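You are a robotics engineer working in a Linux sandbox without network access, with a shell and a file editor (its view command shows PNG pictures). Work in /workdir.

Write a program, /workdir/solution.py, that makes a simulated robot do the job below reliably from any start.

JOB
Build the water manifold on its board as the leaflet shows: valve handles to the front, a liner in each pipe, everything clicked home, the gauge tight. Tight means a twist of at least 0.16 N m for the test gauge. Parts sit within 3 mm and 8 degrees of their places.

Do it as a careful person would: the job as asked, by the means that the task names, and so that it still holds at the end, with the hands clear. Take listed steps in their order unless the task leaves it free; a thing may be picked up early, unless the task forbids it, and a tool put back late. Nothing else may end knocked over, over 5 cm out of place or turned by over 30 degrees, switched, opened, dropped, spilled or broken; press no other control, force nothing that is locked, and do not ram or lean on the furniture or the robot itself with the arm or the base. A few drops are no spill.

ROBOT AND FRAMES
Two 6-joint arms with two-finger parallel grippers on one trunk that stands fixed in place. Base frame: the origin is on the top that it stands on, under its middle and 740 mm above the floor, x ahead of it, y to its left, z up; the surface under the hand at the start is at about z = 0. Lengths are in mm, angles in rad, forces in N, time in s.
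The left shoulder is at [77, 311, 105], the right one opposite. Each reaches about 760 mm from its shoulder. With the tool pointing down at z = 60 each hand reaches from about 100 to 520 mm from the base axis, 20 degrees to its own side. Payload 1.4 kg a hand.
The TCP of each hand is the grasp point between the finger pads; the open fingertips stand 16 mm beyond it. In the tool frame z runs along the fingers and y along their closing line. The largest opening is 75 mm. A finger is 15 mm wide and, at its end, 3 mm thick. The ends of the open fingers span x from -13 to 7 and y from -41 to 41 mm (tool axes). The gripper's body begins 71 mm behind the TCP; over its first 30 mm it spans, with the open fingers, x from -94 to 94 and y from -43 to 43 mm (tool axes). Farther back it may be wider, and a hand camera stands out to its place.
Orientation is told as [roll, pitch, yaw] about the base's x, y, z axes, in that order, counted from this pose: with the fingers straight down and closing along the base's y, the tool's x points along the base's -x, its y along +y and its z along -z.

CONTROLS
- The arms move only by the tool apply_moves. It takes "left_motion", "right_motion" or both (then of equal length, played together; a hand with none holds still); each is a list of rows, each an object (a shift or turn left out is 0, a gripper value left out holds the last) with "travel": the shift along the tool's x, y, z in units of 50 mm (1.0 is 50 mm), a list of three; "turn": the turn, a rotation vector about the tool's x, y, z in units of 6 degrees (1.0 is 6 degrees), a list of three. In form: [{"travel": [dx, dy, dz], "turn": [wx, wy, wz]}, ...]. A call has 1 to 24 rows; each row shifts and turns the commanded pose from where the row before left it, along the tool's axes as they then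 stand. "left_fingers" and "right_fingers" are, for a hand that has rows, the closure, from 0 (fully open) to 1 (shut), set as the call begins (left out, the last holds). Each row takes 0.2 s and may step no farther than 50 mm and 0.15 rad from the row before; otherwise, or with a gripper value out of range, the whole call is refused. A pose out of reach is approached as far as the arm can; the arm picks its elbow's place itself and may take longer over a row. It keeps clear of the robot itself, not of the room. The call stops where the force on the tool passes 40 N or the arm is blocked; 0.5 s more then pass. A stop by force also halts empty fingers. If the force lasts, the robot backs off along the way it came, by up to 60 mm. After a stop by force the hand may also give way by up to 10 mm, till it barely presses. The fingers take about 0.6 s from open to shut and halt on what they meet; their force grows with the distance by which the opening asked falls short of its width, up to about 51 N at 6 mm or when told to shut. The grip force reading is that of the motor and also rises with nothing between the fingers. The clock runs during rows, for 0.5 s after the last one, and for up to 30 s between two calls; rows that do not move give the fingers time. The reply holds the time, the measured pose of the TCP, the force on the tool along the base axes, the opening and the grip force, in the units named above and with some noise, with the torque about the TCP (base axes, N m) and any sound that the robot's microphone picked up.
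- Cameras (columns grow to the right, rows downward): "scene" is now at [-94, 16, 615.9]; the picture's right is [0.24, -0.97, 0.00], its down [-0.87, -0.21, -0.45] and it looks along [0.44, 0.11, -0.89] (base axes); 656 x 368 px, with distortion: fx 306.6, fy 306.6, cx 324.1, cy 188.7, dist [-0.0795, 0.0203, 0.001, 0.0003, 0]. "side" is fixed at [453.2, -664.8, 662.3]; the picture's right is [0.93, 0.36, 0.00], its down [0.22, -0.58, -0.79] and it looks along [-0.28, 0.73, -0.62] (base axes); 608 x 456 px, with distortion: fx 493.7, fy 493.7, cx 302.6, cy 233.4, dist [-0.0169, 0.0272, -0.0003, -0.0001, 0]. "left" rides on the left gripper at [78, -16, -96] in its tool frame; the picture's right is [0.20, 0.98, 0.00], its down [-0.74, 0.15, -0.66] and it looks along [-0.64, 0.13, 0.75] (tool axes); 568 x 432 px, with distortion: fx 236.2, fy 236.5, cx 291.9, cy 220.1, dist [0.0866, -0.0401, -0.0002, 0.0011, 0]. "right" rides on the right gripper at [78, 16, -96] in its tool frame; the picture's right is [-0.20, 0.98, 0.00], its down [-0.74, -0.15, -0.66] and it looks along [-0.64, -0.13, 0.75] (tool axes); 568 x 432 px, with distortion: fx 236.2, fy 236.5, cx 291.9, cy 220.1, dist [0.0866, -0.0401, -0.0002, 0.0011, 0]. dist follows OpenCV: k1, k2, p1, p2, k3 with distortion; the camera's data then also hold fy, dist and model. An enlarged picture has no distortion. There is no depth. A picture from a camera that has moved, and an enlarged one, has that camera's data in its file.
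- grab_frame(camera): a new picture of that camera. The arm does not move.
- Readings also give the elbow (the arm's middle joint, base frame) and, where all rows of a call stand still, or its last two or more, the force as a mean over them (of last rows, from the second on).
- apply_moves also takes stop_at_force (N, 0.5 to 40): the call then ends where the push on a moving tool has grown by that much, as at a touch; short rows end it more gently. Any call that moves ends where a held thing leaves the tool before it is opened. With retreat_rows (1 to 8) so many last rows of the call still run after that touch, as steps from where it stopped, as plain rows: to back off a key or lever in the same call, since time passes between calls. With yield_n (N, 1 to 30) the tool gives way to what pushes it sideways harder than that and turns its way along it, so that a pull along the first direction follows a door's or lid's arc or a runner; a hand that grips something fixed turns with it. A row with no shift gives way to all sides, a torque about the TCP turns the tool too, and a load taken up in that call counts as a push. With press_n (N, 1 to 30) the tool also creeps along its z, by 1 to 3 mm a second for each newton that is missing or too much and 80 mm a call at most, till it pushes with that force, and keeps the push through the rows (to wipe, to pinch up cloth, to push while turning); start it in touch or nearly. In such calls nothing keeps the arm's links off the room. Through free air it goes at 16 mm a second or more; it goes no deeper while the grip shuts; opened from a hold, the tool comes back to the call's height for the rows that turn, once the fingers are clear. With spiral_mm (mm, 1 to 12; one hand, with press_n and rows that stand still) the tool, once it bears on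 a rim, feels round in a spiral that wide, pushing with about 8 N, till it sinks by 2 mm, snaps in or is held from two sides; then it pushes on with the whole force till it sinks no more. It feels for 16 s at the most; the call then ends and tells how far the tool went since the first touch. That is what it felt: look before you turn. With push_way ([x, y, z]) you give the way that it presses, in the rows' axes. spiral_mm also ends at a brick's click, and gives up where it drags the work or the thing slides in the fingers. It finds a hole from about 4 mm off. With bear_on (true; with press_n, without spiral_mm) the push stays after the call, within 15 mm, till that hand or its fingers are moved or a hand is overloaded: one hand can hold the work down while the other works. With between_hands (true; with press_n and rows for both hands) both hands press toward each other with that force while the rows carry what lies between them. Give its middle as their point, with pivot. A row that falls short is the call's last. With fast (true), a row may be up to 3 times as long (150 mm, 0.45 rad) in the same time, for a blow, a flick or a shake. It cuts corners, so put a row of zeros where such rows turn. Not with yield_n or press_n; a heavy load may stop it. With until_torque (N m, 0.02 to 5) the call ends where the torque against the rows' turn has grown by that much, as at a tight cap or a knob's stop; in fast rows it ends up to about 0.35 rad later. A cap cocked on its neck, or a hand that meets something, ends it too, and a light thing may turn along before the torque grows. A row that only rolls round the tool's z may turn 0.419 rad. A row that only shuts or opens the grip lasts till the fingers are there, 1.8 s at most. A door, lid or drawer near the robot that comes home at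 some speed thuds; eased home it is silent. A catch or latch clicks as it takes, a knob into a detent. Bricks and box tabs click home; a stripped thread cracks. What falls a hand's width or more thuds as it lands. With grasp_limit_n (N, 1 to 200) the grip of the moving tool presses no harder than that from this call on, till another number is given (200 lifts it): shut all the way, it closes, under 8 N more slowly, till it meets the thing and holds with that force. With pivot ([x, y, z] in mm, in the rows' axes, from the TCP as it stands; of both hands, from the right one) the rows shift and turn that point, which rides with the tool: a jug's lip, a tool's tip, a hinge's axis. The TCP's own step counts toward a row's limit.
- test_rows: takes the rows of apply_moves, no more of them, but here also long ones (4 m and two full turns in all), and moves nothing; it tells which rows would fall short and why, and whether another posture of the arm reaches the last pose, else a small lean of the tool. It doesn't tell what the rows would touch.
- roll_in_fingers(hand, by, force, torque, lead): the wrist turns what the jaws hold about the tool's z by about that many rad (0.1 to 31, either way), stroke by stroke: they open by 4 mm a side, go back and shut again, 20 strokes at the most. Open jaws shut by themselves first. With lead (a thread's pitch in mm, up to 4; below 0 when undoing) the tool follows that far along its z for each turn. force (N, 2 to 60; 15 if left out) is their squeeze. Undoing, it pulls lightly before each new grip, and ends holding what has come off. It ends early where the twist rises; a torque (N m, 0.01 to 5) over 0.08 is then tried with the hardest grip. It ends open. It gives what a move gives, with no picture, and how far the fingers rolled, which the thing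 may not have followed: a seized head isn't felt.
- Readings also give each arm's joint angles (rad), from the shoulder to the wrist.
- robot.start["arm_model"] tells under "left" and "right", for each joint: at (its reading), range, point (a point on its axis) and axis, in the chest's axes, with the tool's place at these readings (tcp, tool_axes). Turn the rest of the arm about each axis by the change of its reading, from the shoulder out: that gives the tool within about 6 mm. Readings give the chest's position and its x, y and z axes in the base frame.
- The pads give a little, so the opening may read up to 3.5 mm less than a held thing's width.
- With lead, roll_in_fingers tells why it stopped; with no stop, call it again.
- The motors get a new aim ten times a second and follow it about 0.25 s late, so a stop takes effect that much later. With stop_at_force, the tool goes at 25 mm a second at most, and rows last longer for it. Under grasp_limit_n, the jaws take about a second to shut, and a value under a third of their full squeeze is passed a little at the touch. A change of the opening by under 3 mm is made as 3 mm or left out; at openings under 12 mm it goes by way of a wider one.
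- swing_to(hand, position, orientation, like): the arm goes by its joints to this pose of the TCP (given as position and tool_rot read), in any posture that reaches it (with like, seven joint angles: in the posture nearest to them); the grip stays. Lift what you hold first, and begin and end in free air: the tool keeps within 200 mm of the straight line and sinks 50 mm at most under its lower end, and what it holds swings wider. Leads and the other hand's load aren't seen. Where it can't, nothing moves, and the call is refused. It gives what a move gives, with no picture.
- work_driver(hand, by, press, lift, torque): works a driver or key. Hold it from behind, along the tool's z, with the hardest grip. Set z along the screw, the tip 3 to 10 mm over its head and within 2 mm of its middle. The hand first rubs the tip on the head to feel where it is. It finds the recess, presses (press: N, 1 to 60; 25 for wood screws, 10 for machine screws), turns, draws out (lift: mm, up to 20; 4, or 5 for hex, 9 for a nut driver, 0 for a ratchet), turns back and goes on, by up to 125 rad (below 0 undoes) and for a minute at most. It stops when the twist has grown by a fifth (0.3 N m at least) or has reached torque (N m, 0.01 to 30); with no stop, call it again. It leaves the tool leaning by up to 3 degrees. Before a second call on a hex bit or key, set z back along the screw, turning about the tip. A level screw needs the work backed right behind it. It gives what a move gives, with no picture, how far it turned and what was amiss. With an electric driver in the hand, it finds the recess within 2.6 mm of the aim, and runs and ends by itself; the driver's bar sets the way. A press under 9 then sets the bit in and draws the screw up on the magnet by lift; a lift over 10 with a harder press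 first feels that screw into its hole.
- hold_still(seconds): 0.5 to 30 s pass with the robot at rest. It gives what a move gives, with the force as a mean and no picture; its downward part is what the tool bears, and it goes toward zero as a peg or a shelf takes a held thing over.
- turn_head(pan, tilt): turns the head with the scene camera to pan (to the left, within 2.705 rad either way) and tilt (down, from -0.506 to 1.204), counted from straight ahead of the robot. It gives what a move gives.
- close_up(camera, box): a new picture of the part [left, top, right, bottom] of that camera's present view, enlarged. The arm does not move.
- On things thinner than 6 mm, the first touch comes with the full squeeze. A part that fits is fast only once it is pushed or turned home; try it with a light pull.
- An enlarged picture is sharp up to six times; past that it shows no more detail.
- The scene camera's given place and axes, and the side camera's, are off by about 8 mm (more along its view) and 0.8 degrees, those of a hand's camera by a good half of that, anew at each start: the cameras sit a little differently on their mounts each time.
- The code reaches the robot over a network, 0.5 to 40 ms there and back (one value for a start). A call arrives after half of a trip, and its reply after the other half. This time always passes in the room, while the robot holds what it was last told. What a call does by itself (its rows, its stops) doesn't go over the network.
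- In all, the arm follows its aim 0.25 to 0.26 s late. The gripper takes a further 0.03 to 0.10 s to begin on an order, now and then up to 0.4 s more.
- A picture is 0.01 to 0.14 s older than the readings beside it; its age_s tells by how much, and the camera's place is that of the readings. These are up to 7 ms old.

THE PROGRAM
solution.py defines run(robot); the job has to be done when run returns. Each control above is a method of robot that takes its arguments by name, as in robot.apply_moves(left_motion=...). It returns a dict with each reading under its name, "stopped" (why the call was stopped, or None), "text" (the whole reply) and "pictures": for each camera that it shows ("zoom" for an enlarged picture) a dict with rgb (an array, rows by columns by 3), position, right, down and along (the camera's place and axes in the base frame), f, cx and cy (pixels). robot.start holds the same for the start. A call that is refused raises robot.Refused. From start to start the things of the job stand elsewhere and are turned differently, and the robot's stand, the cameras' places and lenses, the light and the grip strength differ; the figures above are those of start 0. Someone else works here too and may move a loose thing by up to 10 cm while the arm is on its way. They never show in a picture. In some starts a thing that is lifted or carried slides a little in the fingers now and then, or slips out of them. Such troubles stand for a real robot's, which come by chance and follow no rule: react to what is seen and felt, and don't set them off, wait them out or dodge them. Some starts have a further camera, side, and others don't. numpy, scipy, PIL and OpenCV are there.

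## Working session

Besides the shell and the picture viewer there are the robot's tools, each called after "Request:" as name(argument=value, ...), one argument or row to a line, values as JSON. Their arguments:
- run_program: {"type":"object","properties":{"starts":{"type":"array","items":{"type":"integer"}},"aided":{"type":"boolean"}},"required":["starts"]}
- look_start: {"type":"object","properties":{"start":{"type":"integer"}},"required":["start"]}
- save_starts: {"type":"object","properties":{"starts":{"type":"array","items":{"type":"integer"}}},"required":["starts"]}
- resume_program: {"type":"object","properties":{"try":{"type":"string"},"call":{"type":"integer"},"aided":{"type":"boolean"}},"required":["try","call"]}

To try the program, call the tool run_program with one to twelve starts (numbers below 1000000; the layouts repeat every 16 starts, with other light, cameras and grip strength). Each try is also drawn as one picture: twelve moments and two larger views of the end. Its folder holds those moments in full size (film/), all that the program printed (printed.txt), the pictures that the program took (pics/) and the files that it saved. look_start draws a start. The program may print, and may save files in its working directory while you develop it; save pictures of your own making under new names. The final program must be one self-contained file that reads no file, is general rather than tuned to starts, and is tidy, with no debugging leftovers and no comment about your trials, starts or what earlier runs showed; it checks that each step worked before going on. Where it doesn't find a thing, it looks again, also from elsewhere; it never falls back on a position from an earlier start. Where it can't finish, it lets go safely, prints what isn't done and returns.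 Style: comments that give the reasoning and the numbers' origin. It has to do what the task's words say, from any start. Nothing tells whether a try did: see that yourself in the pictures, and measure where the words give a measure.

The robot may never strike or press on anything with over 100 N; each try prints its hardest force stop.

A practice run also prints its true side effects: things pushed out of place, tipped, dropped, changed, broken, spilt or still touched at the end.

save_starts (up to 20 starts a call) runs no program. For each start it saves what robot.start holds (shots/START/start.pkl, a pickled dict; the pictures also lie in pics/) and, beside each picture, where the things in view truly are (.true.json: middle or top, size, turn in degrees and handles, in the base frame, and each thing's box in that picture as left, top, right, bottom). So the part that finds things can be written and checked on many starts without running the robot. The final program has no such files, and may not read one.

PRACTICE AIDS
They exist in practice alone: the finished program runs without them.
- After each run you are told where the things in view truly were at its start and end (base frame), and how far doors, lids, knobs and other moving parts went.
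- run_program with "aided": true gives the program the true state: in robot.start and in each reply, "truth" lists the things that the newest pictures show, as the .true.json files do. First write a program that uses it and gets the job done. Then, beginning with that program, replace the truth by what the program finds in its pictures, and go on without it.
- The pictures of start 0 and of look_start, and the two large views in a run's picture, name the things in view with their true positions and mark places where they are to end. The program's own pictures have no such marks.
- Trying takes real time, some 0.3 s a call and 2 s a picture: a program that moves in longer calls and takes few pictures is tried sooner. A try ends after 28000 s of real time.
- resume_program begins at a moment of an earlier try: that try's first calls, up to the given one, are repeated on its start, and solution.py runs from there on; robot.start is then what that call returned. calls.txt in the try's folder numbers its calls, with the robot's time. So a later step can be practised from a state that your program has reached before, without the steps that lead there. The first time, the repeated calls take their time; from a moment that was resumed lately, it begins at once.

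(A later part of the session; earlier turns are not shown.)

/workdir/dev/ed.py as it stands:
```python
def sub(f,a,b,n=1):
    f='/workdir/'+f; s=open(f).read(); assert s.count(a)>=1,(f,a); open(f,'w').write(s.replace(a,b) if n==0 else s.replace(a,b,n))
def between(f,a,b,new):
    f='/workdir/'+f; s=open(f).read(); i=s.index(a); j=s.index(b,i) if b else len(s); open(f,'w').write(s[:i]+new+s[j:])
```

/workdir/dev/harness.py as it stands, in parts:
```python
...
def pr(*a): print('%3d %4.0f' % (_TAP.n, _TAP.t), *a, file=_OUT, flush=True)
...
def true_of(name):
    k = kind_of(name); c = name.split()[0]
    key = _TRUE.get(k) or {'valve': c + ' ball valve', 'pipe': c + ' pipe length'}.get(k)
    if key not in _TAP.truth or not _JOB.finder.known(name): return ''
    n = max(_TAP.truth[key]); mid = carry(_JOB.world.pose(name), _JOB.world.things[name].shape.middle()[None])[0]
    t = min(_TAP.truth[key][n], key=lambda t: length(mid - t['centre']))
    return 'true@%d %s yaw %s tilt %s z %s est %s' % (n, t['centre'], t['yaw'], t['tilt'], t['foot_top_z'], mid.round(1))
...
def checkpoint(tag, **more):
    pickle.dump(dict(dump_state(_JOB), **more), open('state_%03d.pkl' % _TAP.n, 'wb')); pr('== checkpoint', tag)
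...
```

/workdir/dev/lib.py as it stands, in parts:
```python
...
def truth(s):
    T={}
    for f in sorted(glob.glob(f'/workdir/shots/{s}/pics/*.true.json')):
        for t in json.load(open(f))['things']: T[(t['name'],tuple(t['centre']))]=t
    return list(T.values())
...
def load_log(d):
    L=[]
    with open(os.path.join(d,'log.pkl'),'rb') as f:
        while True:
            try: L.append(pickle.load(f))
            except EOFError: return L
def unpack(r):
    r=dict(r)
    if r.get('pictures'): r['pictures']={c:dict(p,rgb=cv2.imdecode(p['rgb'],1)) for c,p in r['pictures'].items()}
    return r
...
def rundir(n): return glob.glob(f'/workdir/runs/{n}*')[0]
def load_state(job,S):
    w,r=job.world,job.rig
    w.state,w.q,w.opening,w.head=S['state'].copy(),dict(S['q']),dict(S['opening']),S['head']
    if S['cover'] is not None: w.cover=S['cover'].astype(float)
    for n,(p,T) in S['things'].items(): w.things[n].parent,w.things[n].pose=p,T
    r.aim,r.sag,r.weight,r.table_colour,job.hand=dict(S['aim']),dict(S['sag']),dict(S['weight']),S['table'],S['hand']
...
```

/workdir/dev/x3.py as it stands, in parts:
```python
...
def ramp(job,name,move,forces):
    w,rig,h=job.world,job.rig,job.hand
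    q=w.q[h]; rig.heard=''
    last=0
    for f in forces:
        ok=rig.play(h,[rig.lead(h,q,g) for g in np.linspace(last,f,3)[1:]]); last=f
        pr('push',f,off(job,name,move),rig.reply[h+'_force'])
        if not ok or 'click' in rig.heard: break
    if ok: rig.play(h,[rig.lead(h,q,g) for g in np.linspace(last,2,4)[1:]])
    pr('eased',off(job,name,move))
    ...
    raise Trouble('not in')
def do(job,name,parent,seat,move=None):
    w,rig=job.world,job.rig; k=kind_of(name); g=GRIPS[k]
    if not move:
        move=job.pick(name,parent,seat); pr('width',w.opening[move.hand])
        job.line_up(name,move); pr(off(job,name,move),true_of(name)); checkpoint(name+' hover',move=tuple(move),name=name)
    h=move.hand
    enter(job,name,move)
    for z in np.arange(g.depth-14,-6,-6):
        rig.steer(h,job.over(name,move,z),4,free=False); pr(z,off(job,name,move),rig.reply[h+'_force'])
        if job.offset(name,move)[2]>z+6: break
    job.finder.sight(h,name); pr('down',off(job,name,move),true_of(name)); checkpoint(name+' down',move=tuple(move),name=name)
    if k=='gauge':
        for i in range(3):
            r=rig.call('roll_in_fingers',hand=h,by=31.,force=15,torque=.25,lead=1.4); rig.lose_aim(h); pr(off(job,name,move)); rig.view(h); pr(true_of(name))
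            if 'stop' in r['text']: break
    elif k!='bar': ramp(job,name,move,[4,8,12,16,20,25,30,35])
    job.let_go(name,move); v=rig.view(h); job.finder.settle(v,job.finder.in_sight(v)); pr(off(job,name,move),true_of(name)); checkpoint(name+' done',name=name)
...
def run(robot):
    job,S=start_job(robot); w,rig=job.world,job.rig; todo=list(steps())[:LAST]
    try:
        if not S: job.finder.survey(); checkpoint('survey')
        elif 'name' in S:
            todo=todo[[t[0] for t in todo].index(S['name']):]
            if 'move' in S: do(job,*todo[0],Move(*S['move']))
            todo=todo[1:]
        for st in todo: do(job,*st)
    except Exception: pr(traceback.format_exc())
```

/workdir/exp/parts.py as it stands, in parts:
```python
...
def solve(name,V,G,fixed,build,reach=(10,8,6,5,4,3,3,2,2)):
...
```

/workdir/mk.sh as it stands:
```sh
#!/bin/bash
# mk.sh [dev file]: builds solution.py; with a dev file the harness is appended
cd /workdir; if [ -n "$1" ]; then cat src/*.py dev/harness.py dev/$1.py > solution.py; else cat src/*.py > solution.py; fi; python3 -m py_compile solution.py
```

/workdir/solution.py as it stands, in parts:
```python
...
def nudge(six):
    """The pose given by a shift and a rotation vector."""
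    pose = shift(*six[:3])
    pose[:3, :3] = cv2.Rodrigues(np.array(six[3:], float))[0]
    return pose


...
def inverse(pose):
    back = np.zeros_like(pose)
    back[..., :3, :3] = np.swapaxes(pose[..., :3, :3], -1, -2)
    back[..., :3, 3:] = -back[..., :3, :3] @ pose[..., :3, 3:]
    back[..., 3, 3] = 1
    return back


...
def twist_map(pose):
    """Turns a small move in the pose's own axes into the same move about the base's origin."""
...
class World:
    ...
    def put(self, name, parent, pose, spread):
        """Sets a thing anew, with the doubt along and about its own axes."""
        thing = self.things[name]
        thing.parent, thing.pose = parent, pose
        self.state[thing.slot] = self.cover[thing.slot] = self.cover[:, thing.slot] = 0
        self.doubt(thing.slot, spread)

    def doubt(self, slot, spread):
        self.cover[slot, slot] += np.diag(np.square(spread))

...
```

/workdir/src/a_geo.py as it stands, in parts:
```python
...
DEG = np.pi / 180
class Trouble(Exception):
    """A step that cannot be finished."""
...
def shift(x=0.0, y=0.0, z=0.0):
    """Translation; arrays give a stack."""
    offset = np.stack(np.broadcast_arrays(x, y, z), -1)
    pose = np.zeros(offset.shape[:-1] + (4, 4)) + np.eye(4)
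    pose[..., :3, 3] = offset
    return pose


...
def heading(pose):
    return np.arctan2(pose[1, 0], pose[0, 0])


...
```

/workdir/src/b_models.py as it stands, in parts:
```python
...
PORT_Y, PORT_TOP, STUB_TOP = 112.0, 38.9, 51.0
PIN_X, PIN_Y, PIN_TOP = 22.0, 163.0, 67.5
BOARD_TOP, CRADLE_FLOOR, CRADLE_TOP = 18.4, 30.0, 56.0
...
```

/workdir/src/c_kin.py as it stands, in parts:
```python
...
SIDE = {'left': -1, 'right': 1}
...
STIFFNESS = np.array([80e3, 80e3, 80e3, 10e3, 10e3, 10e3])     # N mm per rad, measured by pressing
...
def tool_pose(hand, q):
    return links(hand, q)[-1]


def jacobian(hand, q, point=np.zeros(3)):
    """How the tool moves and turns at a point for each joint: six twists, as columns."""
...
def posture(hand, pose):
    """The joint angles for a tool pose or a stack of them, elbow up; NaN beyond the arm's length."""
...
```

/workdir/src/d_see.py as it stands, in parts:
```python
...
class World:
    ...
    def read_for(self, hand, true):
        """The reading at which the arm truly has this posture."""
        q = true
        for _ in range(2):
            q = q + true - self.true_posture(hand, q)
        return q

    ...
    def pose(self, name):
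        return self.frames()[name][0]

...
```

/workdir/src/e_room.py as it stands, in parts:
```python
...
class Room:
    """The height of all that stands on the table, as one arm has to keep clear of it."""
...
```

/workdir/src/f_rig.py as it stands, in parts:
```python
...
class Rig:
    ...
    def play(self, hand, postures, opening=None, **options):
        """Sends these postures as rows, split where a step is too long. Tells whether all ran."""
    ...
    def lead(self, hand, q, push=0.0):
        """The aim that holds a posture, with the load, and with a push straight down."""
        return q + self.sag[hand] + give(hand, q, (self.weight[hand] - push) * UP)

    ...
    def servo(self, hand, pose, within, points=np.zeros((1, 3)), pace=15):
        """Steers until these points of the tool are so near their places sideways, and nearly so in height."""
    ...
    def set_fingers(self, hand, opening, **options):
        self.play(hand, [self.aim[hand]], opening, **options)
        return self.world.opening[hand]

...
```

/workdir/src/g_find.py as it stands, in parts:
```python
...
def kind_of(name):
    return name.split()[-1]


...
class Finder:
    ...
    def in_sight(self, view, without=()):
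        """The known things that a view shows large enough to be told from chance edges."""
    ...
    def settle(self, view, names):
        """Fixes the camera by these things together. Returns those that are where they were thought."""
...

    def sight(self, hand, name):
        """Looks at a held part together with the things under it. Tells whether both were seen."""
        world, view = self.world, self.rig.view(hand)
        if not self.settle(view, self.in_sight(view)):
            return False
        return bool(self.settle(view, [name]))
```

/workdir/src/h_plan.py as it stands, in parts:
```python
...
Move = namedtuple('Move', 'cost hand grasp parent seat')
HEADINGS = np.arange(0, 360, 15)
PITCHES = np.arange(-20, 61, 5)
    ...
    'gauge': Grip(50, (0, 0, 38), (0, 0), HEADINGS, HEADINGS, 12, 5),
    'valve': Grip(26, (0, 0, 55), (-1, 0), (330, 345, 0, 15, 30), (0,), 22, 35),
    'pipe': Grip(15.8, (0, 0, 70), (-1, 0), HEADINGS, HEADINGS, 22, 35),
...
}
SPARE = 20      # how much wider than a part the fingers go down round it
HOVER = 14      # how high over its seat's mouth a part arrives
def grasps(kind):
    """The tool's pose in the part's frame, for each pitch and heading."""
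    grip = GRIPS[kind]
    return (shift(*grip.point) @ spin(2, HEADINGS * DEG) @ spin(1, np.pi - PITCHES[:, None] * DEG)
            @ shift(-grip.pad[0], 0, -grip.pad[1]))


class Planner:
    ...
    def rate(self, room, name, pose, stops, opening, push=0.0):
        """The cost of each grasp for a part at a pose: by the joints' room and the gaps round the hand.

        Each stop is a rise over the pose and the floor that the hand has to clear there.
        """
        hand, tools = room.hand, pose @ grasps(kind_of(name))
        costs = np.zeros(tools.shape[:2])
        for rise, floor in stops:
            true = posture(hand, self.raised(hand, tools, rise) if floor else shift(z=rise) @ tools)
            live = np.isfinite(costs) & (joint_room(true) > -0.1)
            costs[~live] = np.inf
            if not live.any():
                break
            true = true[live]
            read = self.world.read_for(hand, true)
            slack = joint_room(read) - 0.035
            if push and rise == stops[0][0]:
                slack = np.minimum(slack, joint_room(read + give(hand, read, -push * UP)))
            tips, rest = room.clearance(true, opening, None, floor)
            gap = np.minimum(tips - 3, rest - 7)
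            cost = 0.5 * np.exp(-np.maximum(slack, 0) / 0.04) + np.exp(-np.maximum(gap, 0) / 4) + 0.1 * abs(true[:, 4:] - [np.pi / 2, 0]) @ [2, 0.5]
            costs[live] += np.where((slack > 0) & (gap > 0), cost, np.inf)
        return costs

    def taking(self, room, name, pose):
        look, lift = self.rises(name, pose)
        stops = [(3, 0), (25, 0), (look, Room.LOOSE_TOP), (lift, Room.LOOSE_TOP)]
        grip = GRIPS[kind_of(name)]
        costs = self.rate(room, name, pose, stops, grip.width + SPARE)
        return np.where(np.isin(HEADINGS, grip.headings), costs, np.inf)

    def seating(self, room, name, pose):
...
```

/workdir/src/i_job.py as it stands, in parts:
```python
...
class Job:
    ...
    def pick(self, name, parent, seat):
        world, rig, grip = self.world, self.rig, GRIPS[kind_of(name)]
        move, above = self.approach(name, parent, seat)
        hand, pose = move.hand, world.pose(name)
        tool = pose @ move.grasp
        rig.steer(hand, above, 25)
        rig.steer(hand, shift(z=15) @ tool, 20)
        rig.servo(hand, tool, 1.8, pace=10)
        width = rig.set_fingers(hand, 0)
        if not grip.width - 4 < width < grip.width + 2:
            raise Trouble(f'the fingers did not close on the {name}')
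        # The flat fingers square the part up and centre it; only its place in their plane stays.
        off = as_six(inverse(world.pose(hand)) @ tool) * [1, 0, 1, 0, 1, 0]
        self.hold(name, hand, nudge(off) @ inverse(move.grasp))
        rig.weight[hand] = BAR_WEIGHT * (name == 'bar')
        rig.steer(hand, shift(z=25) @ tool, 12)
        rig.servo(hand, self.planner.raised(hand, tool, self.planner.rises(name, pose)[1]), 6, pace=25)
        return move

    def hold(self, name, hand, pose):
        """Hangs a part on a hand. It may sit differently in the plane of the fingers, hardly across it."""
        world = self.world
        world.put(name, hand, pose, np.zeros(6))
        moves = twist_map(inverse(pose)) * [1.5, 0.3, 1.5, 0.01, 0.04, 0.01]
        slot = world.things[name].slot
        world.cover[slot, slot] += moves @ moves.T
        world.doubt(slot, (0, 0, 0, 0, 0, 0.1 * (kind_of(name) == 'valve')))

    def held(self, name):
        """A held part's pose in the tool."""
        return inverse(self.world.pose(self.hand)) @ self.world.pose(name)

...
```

```bash
cd /workdir && cut -c1-250 runs/012_start0/out.txt | tail -n +4 | grep -v " fit "
```

```text
 13   18 plan bar left 1.61 pitch 0 board true@13 [364.0, 159.0, 26.0] yaw -93.0 tilt 0 z [0.0, 51.0] est [368.2 150.9  25.1]
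 16   48 plan bar left 0.81 pitch 0 board true@16 [364.0, 159.0, 26.0] yaw -93.0 tilt 0 z [0.0, 51.0] est [367.9 151.1  25.1]
 22   56 width 25.8
 30   62 off [-1.5 -0.5 30.1 -0.7  2.  -0.2] true@30 [253.0, 144.0, 85.0] yaw -90.0 tilt 0 z [58.0, 111.0] est [257.2 137.1  85.1]
 30   62 == checkpoint bar hover
 35   66 off [-0.4  0.7 28.4  2.7  5.   0. ]
 36   68 23.0 off [ 0.3 -1.4 24.6 -1.4  2.9  0.4] [1.0, -0.9, -4.7]
 37   69 18.0 off [ 0.6 -1.4 21.8 -3.6  0.9  0.6] [0.1, -0.4, -2.0]
 38   69 in? off [ 0.3 -1.1 22.  -2.3  1.5  1.6] true@38 [255.0, 144.0, 77.0] yaw -90.0 tilt 1 z [49.0, 105.0] est [259.  136.5  77. ]
 39   70 12.0 off [-0.6 -1.4 16.1 -5.7 -1.6 -2.1] [1.0, 1.2, -1.2]
 40   72 6.0 off [  0.2  -0.7  12.9 -10.2  -4.4   0.3] [0.1, 0.2, 1.3]
 41   72 down off [ 0.4 -0.7 12.9 -7.6 -4.9  0.6] true@41 [255.0, 145.0, 67.0] yaw -90.0 tilt 4 z [30.0, 104.0] est [258.9 137.1  68. ]
 41   72 == checkpoint bar down
 46   76 off [ 0.6 -0.1  0.3 -2.9 -6.1 -0. ] true@46 [255.0, 145.0, 56.0] yaw -90.0 tilt 0 z [30.0, 81.0] est [259.1 137.5  55.3]
 46   76 == checkpoint bar done
 46   76 Traceback (most recent call last):
  File "solution.py", line 1818, in run
    for st in todo: do(job,*st)
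                    ~~^^^^^^^^^
  File "solution.py", line 1795, in do
    move=job.pick(name,parent,seat); pr('width',w.opening[move.hand])
  File "solution.py", line 1613, in pick
    move, above = self.approach(name, parent, seat)
                  ~~~~~~~~~~~~~^^^^^^^^^^^^^^^^^^^^
  File "solution.py", line 1600, in approach
    move = self.planner.plan(name, parent, seat, self.hand, seen)
  File "solution.py", line 1759, in _p
    m = _plan(s, name, *a); pr('plan', name, m.hand, '%.2f' % m.cost, 'pitch', round(180 - lean(m.grasp) / DEG), m.parent, true_of(name)); return m
  File "solution.py", line 1554, in plan
    raise Trouble(f'no grasp takes the {name} to its place')
<run_path>.Trouble: no grasp takes the first clamp to its place
```

```bash
cd /workdir && export OMP_NUM_THREADS=1 && cat >> dev/lib.py <<'E'
def job_at(run,n):
    d=rundir(run); L=load_log(d)
    class R: start=dict(unpack(L[0][2]),pictures={})
    job=Job(R); S=pickle.load(open(f'{d}/state_{n:03d}.pkl','rb')); load_state(job,S); return job,S,L
def table(c):
    for p,row in zip(PITCHES,c):
        if np.isfinite(row).any(): print('%4d'%p,' '.join('%3.1f'%min(v,9.9) if np.isfinite(v) else ' . ' for v in row))
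E
cat > dev/t13.py <<'E'
exec(open('/workdir/dev/lib.py').read())
job,S,L=job_at('012',46); w=job.world; P=job.planner
name='first clamp'; print(w.pose(name)[:3,3],w.pose('second clamp')[:3,3]); room=Room(w,'left',[name,*SIDE])
print('take'); table(P.taking(room,name,w.pose(name))); print('seat'); table(P.seating(room,name,w.pose('board')@shift(0,PIN_Y,CRADLE_TOP)))
for n in w.things:
    if w.things[n].parent=='table': print(n,w.pose(n)[:3,3],round(heading(w.pose(n))/DEG))
E
python3 dev/t13.py
```

```text
[405.559 488.604   0.001] [389.268 423.896   0.001]
take
seat
 -20 1.1 1.1 1.3 1.3  .   .   .   .   .  1.6  .   .   .   .   .  1.5  .   .   .   .   .  1.4 1.3 1.2
 -15 0.8 0.8 0.8 0.9  .   .   .   .   .  1.3  .   .   .   .   .  1.3  .   .   .   .   .  1.1 0.8 0.8
 -10 0.6 0.6 0.6 0.6  .   .   .   .   .  1.1  .   .   .   .   .   .   .   .   .   .   .  0.9 0.6 0.6
  -5 0.4 0.4 0.4 0.5  .   .   .   .   .  1.3  .   .   .   .   .   .   .   .   .   .   .  0.7 0.4 0.4
   0 0.3 0.3 0.4 0.4  .   .   .   .   .   .   .   .   .   .   .   .   .   .   .   .   .   .  0.3 0.3
   5 0.4 0.4 0.5 0.5  .   .   .   .   .   .   .   .   .   .   .   .   .   .   .   .   .   .  0.5 0.4
  10 0.5 0.6 0.6 0.7  .   .   .   .   .   .   .   .   .   .   .   .   .   .   .   .   .   .  0.6 0.6
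  15 0.8 0.9 0.9 0.9  .   .   .   .   .   .   .   .   .   .   .   .   .   .   .   .   .  1.4 0.9 0.8
  20  .  1.2 1.2 1.3  .   .   .   .   .   .   .   .   .   .   .   .   .   .   .   .   .  1.6 1.2  . 
  25  .  1.6 1.7 1.7  .   .   .   .   .   .   .   .   .   .   .   .   .   .   .   .   .  1.8 1.7  . 
  30  .  2.3 2.2 2.2  .   .   .   .   .   .   .   .   .   .   .   .   .   .   .   .   .  2.2 2.3  . 
  35  .   .  2.7 2.8  .   .   .   .   .   .   .   .   .   .   .   .   .   .   .   .   .  2.8 2.8  . 
  40  .   .  3.4 3.5  .   .   .   .   .   .   .   .   .   .   .   .   .   .   .   .   .  3.5 3.8  . 
  45  .   .  4.1 4.2 4.7  .   .   .   .   .   .   .   .   .   .   .   .   .   .   .  4.7 4.3  .   . 
  50  .  5.2 4.9 5.2 5.3  .   .   .   .   .   .   .   .   .   .   .   .   .   .   .   .   .   .   . 
  55  .   .  5.8 6.2 6.3  .   .   .   .   .   .   .   .   .   .   .   .   .   .   .   .   .   .   . 
  60  .   .  6.8  .   .   .   .   .   .   .   .   .   .   .   .   .   .   .   .   .   .   .   .   . 
board [258.605 137.481  -0.012] 0
leaflet [437.527 167.342   0.002] -8
pipe rack [ 362.194 -198.283   -0.035] 0
liner rack [ 287.352 -193.06     0.008] 0
gauge [395.042 556.204   8.   ] 0
holder [395.289 556.163   0.   ] 0
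first clamp [405.559 488.604   0.001] -2
second clamp [389.268 423.896   0.001] 8
red valve [273.795 369.109  -0.005] -3
red cap [ 264.699 -312.529   -0.001] 0
blue valve [119.766 448.94   -0.002] 20
blue cap [  85.675 -146.959   -0.006] 0
white valve [288.008 464.192  -0.004] 9
white cap [ 229.089 -218.443   -0.004] 0
orange valve [170.766 361.605  -0.003] -126
orange cap [137.943 -59.732  -0.002] 0
```

```bash
cd /workdir && export OMP_NUM_THREADS=1 && python3 - <<'E'
exec(open('/workdir/dev/ed.py').read())
sub('src/h_plan.py',"SPARE = 20 ","SPARE = 14 ")
sub('src/h_plan.py',"gap = np.minimum(tips - 3, rest - 7)","gap = np.minimum(tips - 2, rest - 4)")
sub('src/h_plan.py',"+ np.exp(-np.maximum(gap, 0) / 4) +","+ 1.5 * np.exp(-np.maximum(gap, 0) / 4) +")
between('src/g_find.py',"    def sight(self",None,'''    def loosen(self, name, by):
        """A held part may shift and swivel in the plane of the fingers, hardly across it."""
        world, thing = self.world, self.world.things[name]
        moves = twist_map(inverse(thing.pose)) * [1, 0.15, 1, 0.004, 0.03, 0.004] * by
        world.cover[thing.slot, thing.slot] += moves @ moves.T
        world.doubt(thing.slot, (0, 0, 0, 0, 0, 0.03 * by * (kind_of(name) == 'valve')))

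    def sight(self, hand, name):
        """Looks at a held part together with the things under it. Tells whether both were seen."""
        view = self.rig.view(hand)
        if not self.settle(view, self.in_sight(view)):
            return False
        for by in (0.7, 4):
            self.loosen(name, by)
            if self.settle(view, [name]):
                return True
        return False
''')
between('src/i_job.py',"    def hold(self","    def held(","")
sub('src/i_job.py',"        self.hold(name, hand, nudge(off) @ inverse(move.grasp))\n","        world.put(name, hand, nudge(off) @ inverse(move.grasp), np.zeros(6))\n        self.finder.loosen(name, 1.5)\n")
E
cat > res.sh <<'E'
#!/bin/bash
# res.sh dev run call [extra python]: builds a solution that resumes from a checkpoint
cd /workdir; ./mk.sh $1; echo "RESUME='$(ls -d /workdir/runs/$2* | head -1)/state_$(printf %03d $3).pkl'; $4" >> solution.py; grep -n "^ *[0-9]" runs/$2*/calls.txt | tail -1 | cut -c1-100
E
chmod +x res.sh; ./res.sh x3 012 46; head -12 runs/012_start0/calls.txt | cut -c1-150; wc -l runs/012_start0/calls.txt
```

```text
46:46 76.3 s grab_frame
1 5.6 s apply_moves
2 7.7 s apply_moves
3 13.2 s apply_moves
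4 16.2 s apply_moves
5 16.2 s grab_frame
6 17.8 s turn_head
7 17.8 s grab_frame
8 17.9 s close_up
9 18.0 s close_up
10 18.1 s close_up
11 18.1 s close_up
12 18.2 s close_up
46 runs/012_start0/calls.txt
```

Request:
resume_program(
  try="012_start0",
  call=46,
  aided=true,
)

```text
start 0: the program ran to its end; ended at 415 s after 142 calls; force stops 0; side effects: none; picture: runs/013_start0/film.png
truly, at the start (base frame, mm): brass manifold bar middle [364.0, 159.0, 26.0], turned -93.0 degrees; pipe liner middle [285.0, -127.0, 18.0], turned -90.0 degrees; pipe liner middle [285.0, -169.0, 18.0], turned -90.0 degrees; pipe liner middle [285.0, -211.0, 18.0], turned -90.0 degrees; pipe liner middle [285.0, -253.0, 18.0], turned -90.0 degrees; saddle clamp middle [401.0, 497.0, 9.0], turned -92.0 degrees; saddle clamp middle [385.0, 432.0, 9.0], turned -81.0 degrees; test gauge middle [390.0, 565.0, 31.0], turned -90.0 degrees; red ball valve middle [264.0, 380.0, 33.0], turned -116.0 degrees; blue ball valve middle [109.0, 454.0, 33.0], turned -70.0 degrees; white ball valve middle [277.0, 471.0, 33.0], turned -81.0 degrees; orange ball valve middle [161.0, 371.0, 33.0], turned -114.0 degrees; red pipe length middle [360.0, -169.0, 48.0], turned -90.0 degrees; blue pipe length middle [360.0, -253.0, 48.0], turned -90.0 degrees; white pipe length middle [360.0, -127.0, 48.0], turned -90.0 degrees; orange pipe length middle [360.0, -211.0, 48.0], turned -90.0 degrees
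truly, at the end (base frame, mm): brass manifold bar middle [255.0, 145.0, 56.0], turned -90.0 degrees; pipe liner middle [285.0, -127.0, 18.0], turned -90.0 degrees; pipe liner middle [285.0, -169.0, 18.0], turned -90.0 degrees; pipe liner middle [285.0, -211.0, 18.0], turned -90.0 degrees; pipe liner middle [285.0, -253.0, 18.0], turned -90.0 degrees; saddle clamp middle [255.0, 308.0, 65.0], turned -90.0 degrees; saddle clamp middle [255.0, -18.0, 65.0], turned -90.0 degrees; test gauge middle [255.0, 257.0, 86.0], turned 116.0 degrees; red ball valve middle [249.0, 197.0, 94.0], turned -91.0 degrees; blue ball valve middle [109.0, 454.0, 33.0], turned -70.0 degrees; white ball valve middle [277.0, 471.0, 33.0], turned -81.0 degrees; orange ball valve middle [161.0, 371.0, 33.0], turned -114.0 degrees; red pipe length middle [360.0, -169.0, 48.0], turned -90.0 degrees; blue pipe length middle [360.0, -253.0, 48.0], turned -90.0 degrees; white pipe length middle [360.0, -127.0, 48.0], turned -90.0 degrees; orange pipe length middle [360.0, -211.0, 48.0], turned -90.0 degrees
```

```bash
cd /workdir && cut -c1-250 runs/013*/out.txt | grep -v " fit "
```

```text
 46   76 plan first clamp left 1.53 pitch 0 board true@0 [401.0, 497.0, 9.0] yaw -92.0 tilt 0 z [0.0, 18.0] est [405.6 488.6   8.5]
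 48   80 plan first clamp left 1.44 pitch 5 board true@48 [401.0, 497.0, 9.0] yaw -92.0 tilt 0 z [0.0, 18.0] est [405.5 488.3   8.5]
 54   88 width 23.3
 60   94 off [ 1.4 -0.8 16.9  1.9 -2.8  0.2] true@60 [257.0, 307.0, 81.0] yaw -90.0 tilt 0 z [72.0, 90.0] est [260.9 299.3  81.3]
 60   94 == checkpoint first clamp hover
 65   98 off [ 0.3  0.6 14.2  1.  -2.1  2.1]
 66  100 8.5 off [ 0.  -0.4  8.7  3.5  5.  -0.3] [0.3, 0.8, 0.6]
 67  101 3.5 off [-0.1  0.3  4.4  1.4  3.3  2. ] [1.0, -0.8, 0.5]
 68  101 in? off [ 0.5 -0.3  3.7  3.2 -4.1 -2.7] true@68 [255.0, 308.0, 68.0] yaw -90.0 tilt 0 z [59.0, 77.0] est [260.  299.8  68.2]
 69  102 -2.5 off [ 0.6  0.4  1.2  2.  -5.9 -0.5] [-0.3, -0.4, 4.1]
 70  102 down off [ 0.4 -0.2  1.8 -1.2 -6.2 -1.9] true@70 [255.0, 308.0, 67.0] yaw -90.0 tilt 0 z [57.0, 76.0] est [259.9 300.   66.3]
 70  102 == checkpoint first clamp down
 71  104 push 4 off [ 1.1 -0.8  2.2 -3.2 -4.1 -6.6] [2.4, 0.5, 4.0]
 72  105 push 8 off [ 1.  -0.7  1.1 -3.2 -5.1 -6.6] [-1.1, -0.3, 6.0]
 73  106 push 12 off [ 1.1 -0.8  0.7 -3.2 -5.1 -6.6] [-0.3, 0.3, 10.1]
 74  107 push 16 off [ 1.1 -1.   0.6 -1.  -4.1 -6.8] [-0.4, 0.3, 13.5]
 75  108 >> apply_moves heard: snap
 75  108 push 20 off [ 1.3  0.  -0.5 -3.2 -6.9 -3.5] [1.2, 0.2, 16.8]
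 76  109 push 25 off [ 1.1 -0.7 -1.2 -3.1 -4.9 -6.4] [-2.8, 0.7, 20.3]
 77  110 push 30 off [ 1.2 -0.7 -1.7 -3.1 -4.9 -6.4] [-0.7, 1.1, 25.3]
 78  111 push 35 off [ 0.1 -0.1 -3.  -2.9  0.  -3.4] [0.3, -1.1, 29.0]
 79  112 eased off [-0.1 -0.3  1.5 -1.7  0.2 -5.4]
 84  115 off [ 0.4  0.1  0.6 -3.  -2.7  0. ] true@84 [255.0, 308.0, 65.0] yaw -90.0 tilt 0 z [56.0, 74.0] est [259.9 300.4  65. ]
 84  115 == checkpoint first clamp done
 84  115 plan second clamp left 1.02 pitch 0 board true@84 [385.0, 432.0, 9.0] yaw -81.0 tilt 0 z [0.0, 18.0] est [389.8 423.8   8.5]
 86  118 plan second clamp left 1.02 pitch 0 board true@86 [385.0, 432.0, 9.0] yaw -81.0 tilt 0 z [0.0, 18.0] est [389.3 423.8   8.5]
 92  126 width 23.3
 97  133 off [-0.2 -0.6 17.5 -4.2 -8.5 -5.2] true@97 [255.0, -19.0, 82.0] yaw -90.0 tilt 0 z [72.0, 91.0] est [257.9 -26.5  82.2]
 97  133 == checkpoint second clamp hover
 99  135 off [-0.1  0.1 14.1  5.8  0.8 -3.5]
100  136 8.5 off [-0.4 -0.9 10.1 -1.9  1.6 -1.1] [1.3, -1.3, 0.6]
101  138 3.5 off [ 0.5 -0.1  4.5 -2.8  0.3  0.9] [1.5, -2.5, 1.2]
102  138 in? off [ 0.  -0.3  4.3 -3.4  2.3 -0.8] true@102 [255.0, -18.0, 68.0] yaw -90.0 tilt 0 z [59.0, 78.0] est [258.2 -26.2  69.1]
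103  139 -2.5 off [ -1.4  -0.9   2.  -10.2  -2.   -2.8] [1.4, -2.0, 4.3]
104  139 down off [ -0.1  -0.3   2.4 -11.8  -1.1  -1.4] true@104 [255.0, -18.0, 67.0] yaw -90.0 tilt 0 z [57.0, 76.0] est [258.  -26.3  67.2]
104  139 == checkpoint second clamp down
105  141 push 4 off [-0.1  0.1  2.2 -9.8 -1.1 -1.4] [1.7, -2.5, 4.5]
106  142 push 8 off [ -0.7   0.4   1.7 -10.   -1.1  -1.4] [2.5, -2.9, 9.4]
107  143 push 12 off [-1.4  0.2  1.2 -6.2  2.  -4.2] [1.8, -2.4, 10.9]
108  144 push 16 off [-0.6  1.4  0.6 -4.4  3.2 -3.2] [1.3, -1.6, 14.5]
109  144 >> apply_moves heard: snap
109  144 push 20 off [-1.3  0.8 -1.2 -3.6  4.3 -6.1] [-3.4, 2.3, 16.8]
110  146 push 25 off [-1.2  2.2 -2.4  1.4  8.1 -3. ] [0.0, -1.1, 22.1]
111  146 push 30 off [-2.5  2.3 -3.7  5.3  9.9 -4.9] [0.1, -0.3, 25.8]
112  147 push 35 off [-3.   2.8 -7.7 14.1 15.7 -5.8] [1.6, -2.8, 30.3]
113  149 eased off [ 0.3  0.2  1.6 -9.5  2.9  0.9]
118  152 off [ 0.2  0.1  0.7 -1.2 -3.3 -0. ] true@118 [255.0, -18.0, 65.0] yaw -90.0 tilt 0 z [56.0, 74.0] est [258.3 -26.   65.5]
118  152 == checkpoint second clamp done
118  152 plan gauge left 0.33 pitch 0 bar true@118 [390.0, 565.0, 31.0] yaw -90.0 tilt 0 z [8.0, 53.0] est [395.2 555.7  29.9]
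121  159 plan gauge left 0.34 pitch 0 bar true@121 [390.0, 565.0, 31.0] yaw -90.0 tilt 0 z [8.0, 53.0] est [395.2 555.7  29.9]
128  167 width 49.1
133  174 off [ 0.7 -0.5 16.3  0.   1.  -2.5] true@133 [254.0, 256.0, 96.0] yaw 179.0 tilt 0 z [73.0, 118.0] est [259.  248.2  95.4]
133  174 == checkpoint gauge hover
137  177 off [ 0.3  0.5 14.7  1.7 -1.5 -3.3]
138  178 9 off [ 0.   0.8 10.4  3.1 -2.8  1.8] [-0.1, -0.8, -0.9]
139  180 4 off [ 0.9  0.2  6.7 -1.  -1.   1.8] [2.1, 0.8, 1.3]
140  180 in? off [ 0.3  0.3  6.9  3.1 -5.4  4.6] true@140 [255.0, 257.0, 86.0] yaw 180.0 tilt 0 z [64.0, 109.0] est [259.7 248.8  86. ]
141  182 -2 off [ 0.7  0.3  6.4  3.  -5.4  2.5] [2.9, 0.8, 8.1]
142  182 down off [ 0.3  0.3  6.9  3.7 -5.2  4.2] true@142 [255.0, 257.0, 86.0] yaw 180.0 tilt 0 z [64.0, 109.0] est [259.7 248.8  85.9]
142  182 == checkpoint gauge down
143  247 >> roll_in_fingers fingers rolled: 1.222 | strokes: 4
143  247 off [    3.5    -0.8     1.9   -27.6    -7.5 -1722.5]
144  247 true@144 [255.0, 257.0, 86.0] yaw 113.0 tilt 0 z [64.0, 109.0] est [259.2 245.1  81. ]
145  310 >> roll_in_fingers fingers rolled: 0.052 | strokes: 3
145  310 off [    6.2    -1.8    17.3   -61.4    24.  -1780.7]
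146  310 true@146 [255.0, 257.0, 86.0] yaw 115.0 tilt 0 z [64.0, 109.0] est [258.1 241.6  96.4]
147  371 >> roll_in_fingers fingers rolled: 0.017 | strokes: 1 | stopped: the grip shut on nothing
147  371 off [   11.5    -5.5    35.8   -80.1    42.6 -1845.2]
148  371 true@148 [255.0, 257.0, 86.0] yaw 116.0 tilt 0 z [64.0, 109.0] est [254.3 235.8 114.9]
153  374 off [ 0.1 -0.   0.2  4.5  4.6 -0. ] true@153 [255.0, 257.0, 86.0] yaw 116.0 tilt 0 z [64.0, 109.0] est [259.4 248.8  79.3]
153  374 == checkpoint gauge done
153  374 plan red valve left 0.26 pitch 0 bar true@153 [264.0, 380.0, 33.0] yaw -116.0 tilt 0 z [0.0, 66.0] est [268.3 369.4  32.9]
156  382 plan red valve left 0.32 pitch 0 bar true@156 [264.0, 380.0, 33.0] yaw -116.0 tilt 0 z [0.0, 66.0] est [268.7 371.6  33. ]
162  390 width 25.3
167  396 off [-1.4  0.2 25.7  4.5  7.7  2.7] true@167 [248.0, 197.0, 118.0] yaw -91.0 tilt 1 z [85.0, 151.0] est [252.2 189.3 118.1]
167  396 == checkpoint red valve hover
169  398 off [ 0.  -0.2 24.3  0.4 -0.4 -3.6]
170  399 19 off [ 0.2  0.1 19.3  0.4 -0.6  4.3] [3.6, -2.4, 1.5]
171  400 14 off [ 0.  -0.3 16.1 -3.   0.6 -1.6] [1.4, -0.6, 2.4]
172  400 in? off [-0.7 -0.8 16.4 -3.   6.2 -8.6] true@172 [249.0, 197.0, 108.0] yaw -91.0 tilt 0 z [75.0, 141.0] est [252.9 188.5 108.8]
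173  402 8 off [-0.7 -0.5 15.5 -5.1 -6.6 -0.2] [0.3, -0.6, 4.9]
174  402 down off [-0.7 -1.  15.6 -6.2 -7.  -1.5] true@174 [248.0, 197.0, 107.0] yaw -91.0 tilt 1 z [74.0, 141.0] est [252.4 188.4 107.9]
174  402 == checkpoint red valve down
175  404 push 4 off [-0.9 -0.5 15.6 -5.  -5.1 -1.4] [-2.2, -0.9, 0.6]
176  405 push 8 off [-1.4 -0.6 14.7 -2.9 -2.9 -3.3] [-0.6, 0.4, 5.8]
177  406 push 12 off [-1.4  0.2 13.6 -0.8 -0.6 -1.2] [-1.1, -0.4, 7.0]
178  406 push 16 off [-2.6  0.3  7.9  5.1 15.2 -2.4] [-1.6, -1.0, 6.6]
179  407 push 20 off [-2.4  0.   7.3  5.2 15.1 -0.4] [1.2, 0.4, 11.1]
180  408 push 25 off [-2.8  1.1  6.2  9.  18.3 -0.3] [-0.1, -1.4, 11.7]
181  409 push 30 off [-2.8  0.9  5.1  8.9 18.4 -2.3] [1.2, -1.5, 19.6]
182  410 >> apply_moves heard: snap
182  410 push 35 off [-3.6  1.6  0.4 13.2 28.8 -1.9] [-1.2, -2.5, 20.1]
183  412 eased off [-1.9 -0.3  3.4  7.7 20.2 -2.1]
188  415 off [ 0.2 -0.   0.9 -1.7  3.8 -7.1] true@188 [249.0, 197.0, 94.0] yaw -91.0 tilt 0 z [61.0, 127.0] est [253.7 189.1  93.3]
188  415 == checkpoint red valve done
```

```bash
cd /workdir && export OMP_NUM_THREADS=1 && python3 - <<'E'
exec(open('/workdir/dev/ed.py').read())
sub('src/h_plan.py',"(330, 345, 0, 15, 30), (0,), 22, 35)","(330, 345, 0, 15, 30), (0,), 20, 35)")
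sub('dev/x3.py',"'click' in rig.heard","'heard' in rig.heard")
between('dev/x3.py',"    if k=='gauge':","    elif k!='bar'","""    if k=='gauge': screw(job,move)
""")
sub('dev/x3.py',"def do(job","""def wrench(job):
    w,rig,h=job.world,job.rig,job.hand; q=w.q[h]
    return np.linalg.solve(jacobian(h,q,tool_pose(h,q)[:3,3]).T,STIFFNESS*(rig.aim[h]-rig.sag[h]-q))*[1,1,1,1e-3,1e-3,1e-3]
def screw(job,move):
    w,rig,h=job.world,job.rig,job.hand; name='gauge'
    rest=w.pose('bar')@shift(0,PORT_Y,PORT_TOP-5)
    costs=job.planner.seating(Room(w,h,[name,*SIDE]),name,rest@shift(z=-7))[list(PITCHES).index(0)]; pr(costs)
    tools=rest@grasps(name)[list(PITCHES).index(0)]; roll=posture(h,tools)[:,5]*-SIDE[h]
    ok=np.flatnonzero(np.isfinite(costs)); ok=ok[np.argsort(-roll[ok])]; pr(HEADINGS[ok],roll[ok])
    w.things[name].parent=None
    for stroke in range(12):
        rig.set_fingers(h,62)
        path=w.read_for(h,posture(h,tools[ok])); i=abs(path[:,5]-w.q[h][5]).argmin()
        rig.play(h,rig.lead(h,path[i::-1])); rig.servo(h,tools[ok[0]],1.5)
        rig.view(h); pr('stroke',stroke,true_of('gauge2'))
        rig.set_fingers(h,0,grasp_limit_n=8); pr('grip',w.opening[h],rig.reply[h+'_gripper_force'],wrench(job))
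        tight=False
        for part in np.array_split(np.arange(1,len(ok)),3):
            rig.play(h,list(rig.lead(h,path[part],3))+[rig.lead(h,path[part[-1]],3)]); W=wrench(job); pr('  ',W,rig.reply[h+'_wrist_torque'],rig.reply[h+'_force'],w.pose(h)[:3,3]-tools[0][:3,3])
            if W[5]<-.15: tight=True; break
        if tight: break
    checkpoint('seated',move=tuple(move),name=name)
    rig.view(h); pr(true_of('gauge2'))
    rig.play(h,[rig.lead(h,w.q[h])]); rig.set_fingers(h,0,grasp_limit_n=200)
    for tau in (.1,.2,.25,.3,.35,.4,.5,.6,.7,.8,1,1.2,1.5):
        for _ in range(2):
            q=w.q[h]; rig.play(h,[rig.lead(h,q)+np.array([0,0,0,0,0,-1e3*tau])@jacobian(h,q,tool_pose(h,q)[:3,3])/STIFFNESS]*2); pr('tau',tau,wrench(job),rig.reply[h+'_wrist_torque'],'%.1f'%(heading(w.pose(h))/DEG))
        if 'crack' in rig.heard: break
    rig.view(h); pr(true_of('gauge2'))
    raise Trouble('end')
def do(job""")
sub('dev/x3.py',"            if 'move' in S: do(","            if S['name']=='gauge' and 'move' in S: screw(job,Move(*S['move']))\n            if 'move' in S: do(")
sub('dev/harness.py',"    k = kind_of(name); c = name.split()[0]\n","""    k = kind_of(name); c = name.split()[0]
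    if name == 'gauge2':
        n = max(_TAP.truth['test gauge']); t = _TAP.truth['test gauge'][n][0]; return 'true@%d %s yaw %s tilt %s z %s' % (n, t['centre'], t['yaw'], t['tilt'], t['foot_top_z'])
""")
E
./res.sh x3 013 142; wc -l runs/013*/calls.txt; sed -n '45,48p;142p' runs/013*/calls.txt
```

```text
188:188 415.2 s grab_frame
188 runs/013_start0/calls.txt
45 76.2 s apply_moves
46 76.3 s grab_frame
47 80.3 s apply_moves
48 80.4 s grab_frame
142 181.7 s grab_frame
```

Request:
resume_program(
  try="013_start0",
  call=142,
  aided=true,
)

```text
start 0: the program ran to its end; ended at 223 s after 37 calls; force stops 0; side effects: pm gauge is still touched; picture: runs/014_start0/film.png
truly, at the start (base frame, mm): brass manifold bar middle [364.0, 159.0, 26.0], turned -93.0 degrees; pipe liner middle [285.0, -127.0, 18.0], turned -90.0 degrees; pipe liner middle [285.0, -169.0, 18.0], turned -90.0 degrees; pipe liner middle [285.0, -211.0, 18.0], turned -90.0 degrees; pipe liner middle [285.0, -253.0, 18.0], turned -90.0 degrees; saddle clamp middle [401.0, 497.0, 9.0], turned -92.0 degrees; saddle clamp middle [385.0, 432.0, 9.0], turned -81.0 degrees; test gauge middle [390.0, 565.0, 31.0], turned -90.0 degrees; red ball valve middle [264.0, 380.0, 33.0], turned -116.0 degrees; blue ball valve middle [109.0, 454.0, 33.0], turned -70.0 degrees; white ball valve middle [277.0, 471.0, 33.0], turned -81.0 degrees; orange ball valve middle [161.0, 371.0, 33.0], turned -114.0 degrees; red pipe length middle [360.0, -169.0, 48.0], turned -90.0 degrees; blue pipe length middle [360.0, -253.0, 48.0], turned -90.0 degrees; white pipe length middle [360.0, -127.0, 48.0], turned -90.0 degrees; orange pipe length middle [360.0, -211.0, 48.0], turned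 -90.0 degrees
truly, at the end (base frame, mm): brass manifold bar middle [255.0, 145.0, 56.0], turned -90.0 degrees; pipe liner middle [285.0, -127.0, 18.0], turned -90.0 degrees; pipe liner middle [285.0, -169.0, 18.0], turned -90.0 degrees; pipe liner middle [285.0, -211.0, 18.0], turned -90.0 degrees; pipe liner middle [285.0, -253.0, 18.0], turned -90.0 degrees; saddle clamp middle [255.0, 308.0, 67.0], turned -90.0 degrees; saddle clamp middle [255.0, -18.0, 66.0], turned -90.0 degrees; test gauge middle [256.0, 257.0, 86.0], turned -35.0 degrees; red ball valve middle [264.0, 380.0, 33.0], turned -116.0 degrees; blue ball valve middle [109.0, 454.0, 33.0], turned -70.0 degrees; white ball valve middle [277.0, 471.0, 33.0], turned -81.0 degrees; orange ball valve middle [161.0, 371.0, 33.0], turned -114.0 degrees; red pipe length middle [360.0, -169.0, 48.0], turned -90.0 degrees; blue pipe length middle [360.0, -253.0, 48.0], turned -90.0 degrees; white pipe length middle [360.0, -127.0, 48.0], turned -90.0 degrees; orange pipe length middle [360.0, -211.0, 48.0], turned -90.0 degrees
```

```bash
cd /workdir && cut -c1-250 runs/014*/out.txt | grep -v " fit "
```

```text
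142  182 [0.18 0.21 0.23 0.15 0.18 0.2  0.23 0.26  inf  inf  inf  inf  inf  inf  inf 0.32 0.23 0.2  0.18 0.15 0.13 0.11 0.19 0.17]
142  182 [105  90  75  60  45  30  15   0 345 330 315 300 285 270 255 240 225] [ 1.87  1.6   1.34  1.1   0.87  0.64  0.42  0.2  -0.01 -0.23 -0.45 -0.67 -0.9  -1.13 -1.38 -1.64 -1.91]
146  188 stroke 0 true@146 [255.0, 257.0, 86.0] yaw 179.0 tilt 0 z [64.0, 109.0]
147  190 grip 49.3 11.3 [-1.68  1.06 -2.87 -0.29 -0.55  0.05]
148  193    [-0.15 -1.5  -2.88  0.27 -0.01 -0.12] [0.05, 0.04, 0.09] [-1.0, 0.3, 0.9] [ 0.8  -0.4  -0.04]
149  196    [-3.7   1.71 -4.63 -0.31 -0.91 -0.27] [0.02, -0.11, 0.07] [1.0, -0.9, 1.8] [ 0.81 -2.05 -0.1 ]
149  196 == checkpoint seated
150  196 true@150 [255.0, 257.0, 86.0] yaw 16.0 tilt 0 z [63.0, 108.0]
153  199 tau 0.1 [ 0.   0.  -0.  -0.   0.  -0.1] [-0.04, -0.06, 0.07] 120.8
154  200 tau 0.1 [ 0.   0.  -0.  -0.   0.  -0.1] [-0.11, -0.1, -0.02] 120.8
155  201 tau 0.2 [-0.29  0.84 -0.28 -0.16 -0.1  -0.14] [-0.08, -0.06, 0.04] 120.2
156  202 tau 0.2 [ 0.23  0.17  0.19 -0.03  0.06 -0.16] [-0.08, -0.08, 0.05] 120.0
157  203 tau 0.25 [ 0.12 -0.44  0.07  0.08  0.03 -0.11] [-0.07, -0.06, 0.06] 119.2
158  204 tau 0.25 [-0.2   0.55 -0.27 -0.11 -0.07 -0.15] [-0.04, -0.08, 0.05] 118.5
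159  205 tau 0.3 [-0.09 -1.26  0.18  0.23 -0.   -0.14] [0.06, -0.08, 0.03] 117.5
160  206 tau 0.3 [ 0.68  0.12  0.22 -0.03  0.14 -0.11] [0.15, -0.1, 0.06] 116.4
161  207 tau 0.35 [-0.74  0.   -0.46 -0.02 -0.2  -0.19] [0.17, -0.11, 0.08] 115.3
162  208 tau 0.35 [ 0.31 -0.56  0.15  0.11  0.07 -0.17] [0.2, -0.09, 0.05] 114.2
163  209 tau 0.4 [-0.31  1.01 -0.27 -0.2  -0.12 -0.19] [0.02, -0.25, 0.07] 112.7
164  210 >> apply_moves heard: pop
164  210 tau 0.4 [-0.84 -0.31 -0.65  0.04 -0.22 -0.17] [0.02, -0.18, 0.11] 111.1
165  211 tau 0.5 [-1.28  0.49 -0.86 -0.13 -0.37 -0.19] [0.02, -0.09, 0.09] 108.8
166  212 tau 0.5 [-0.37  0.3  -0.35 -0.08 -0.14 -0.14] [-0.18, -0.14, 0.02] 106.4
167  212 tau 0.6 [-0.09 -0.38 -0.1   0.05 -0.05 -0.31] [0.11, -0.92, 0.05] 104.6
168  213 tau 0.6 [-0.43  0.4  -0.26 -0.11 -0.15 -0.34] [0.23, -1.07, 0.09] 102.8
169  214 tau 0.7 [ 1.8   1.34  0.53 -0.28  0.37 -0.33] [0.19, -1.15, 0.18] 100.5
170  215 tau 0.7 [ 1.07  1.15  0.26 -0.23  0.19 -0.39] [0.2, -1.2, 0.1] 98.5
171  216 tau 0.8 [ 0.45  1.54 -0.16 -0.32  0.02 -0.43] [0.15, -1.18, 0.14] 96.1
172  217 tau 0.8 [ 0.91  0.64  0.18 -0.17  0.15 -0.37] [0.11, -1.37, 0.11] 93.4
173  218 tau 1 [ 2.64  0.87  0.84 -0.2   0.55 -0.38] [0.1, -1.36, 0.15] 89.8
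174  219 tau 1 [ 1.39  1.42  0.3  -0.32  0.23 -0.45] [-0.02, -1.42, 0.15] 86.4
175  220 tau 1.2 [ 2.5  -0.73  0.75  0.1   0.52 -0.42] [-0.13, -1.56, 0.17] 82.0
176  221 tau 1.2 [ 3.27 -0.36  0.82  0.06  0.7  -0.45] [-0.32, -1.53, 0.08] 77.9
177  222 tau 1.5 [ 4.79 -2.25  1.85  0.38  1.1  -0.36] [-0.43, -1.94, 0.13] 72.2
178  223 tau 1.5 [ 5.81 -1.26  2.49  0.2   1.35 -0.49] [-0.66, -2.0, 0.16] 67.4
179  223 true@179 [256.0, 257.0, 86.0] yaw -35.0 tilt 2 z [62.0, 110.0]
179  223 Traceback (most recent call last):
  File "solution.py", line 1848, in run
    if S['name']=='gauge' and 'move' in S: screw(job,Move(*S['move']))
                                           ~~~~~^^^^^^^^^^^^^^^^^^^^^^
  File "solution.py", line 1826, in screw
    raise Trouble('end')
<run_path>.Trouble: end
```

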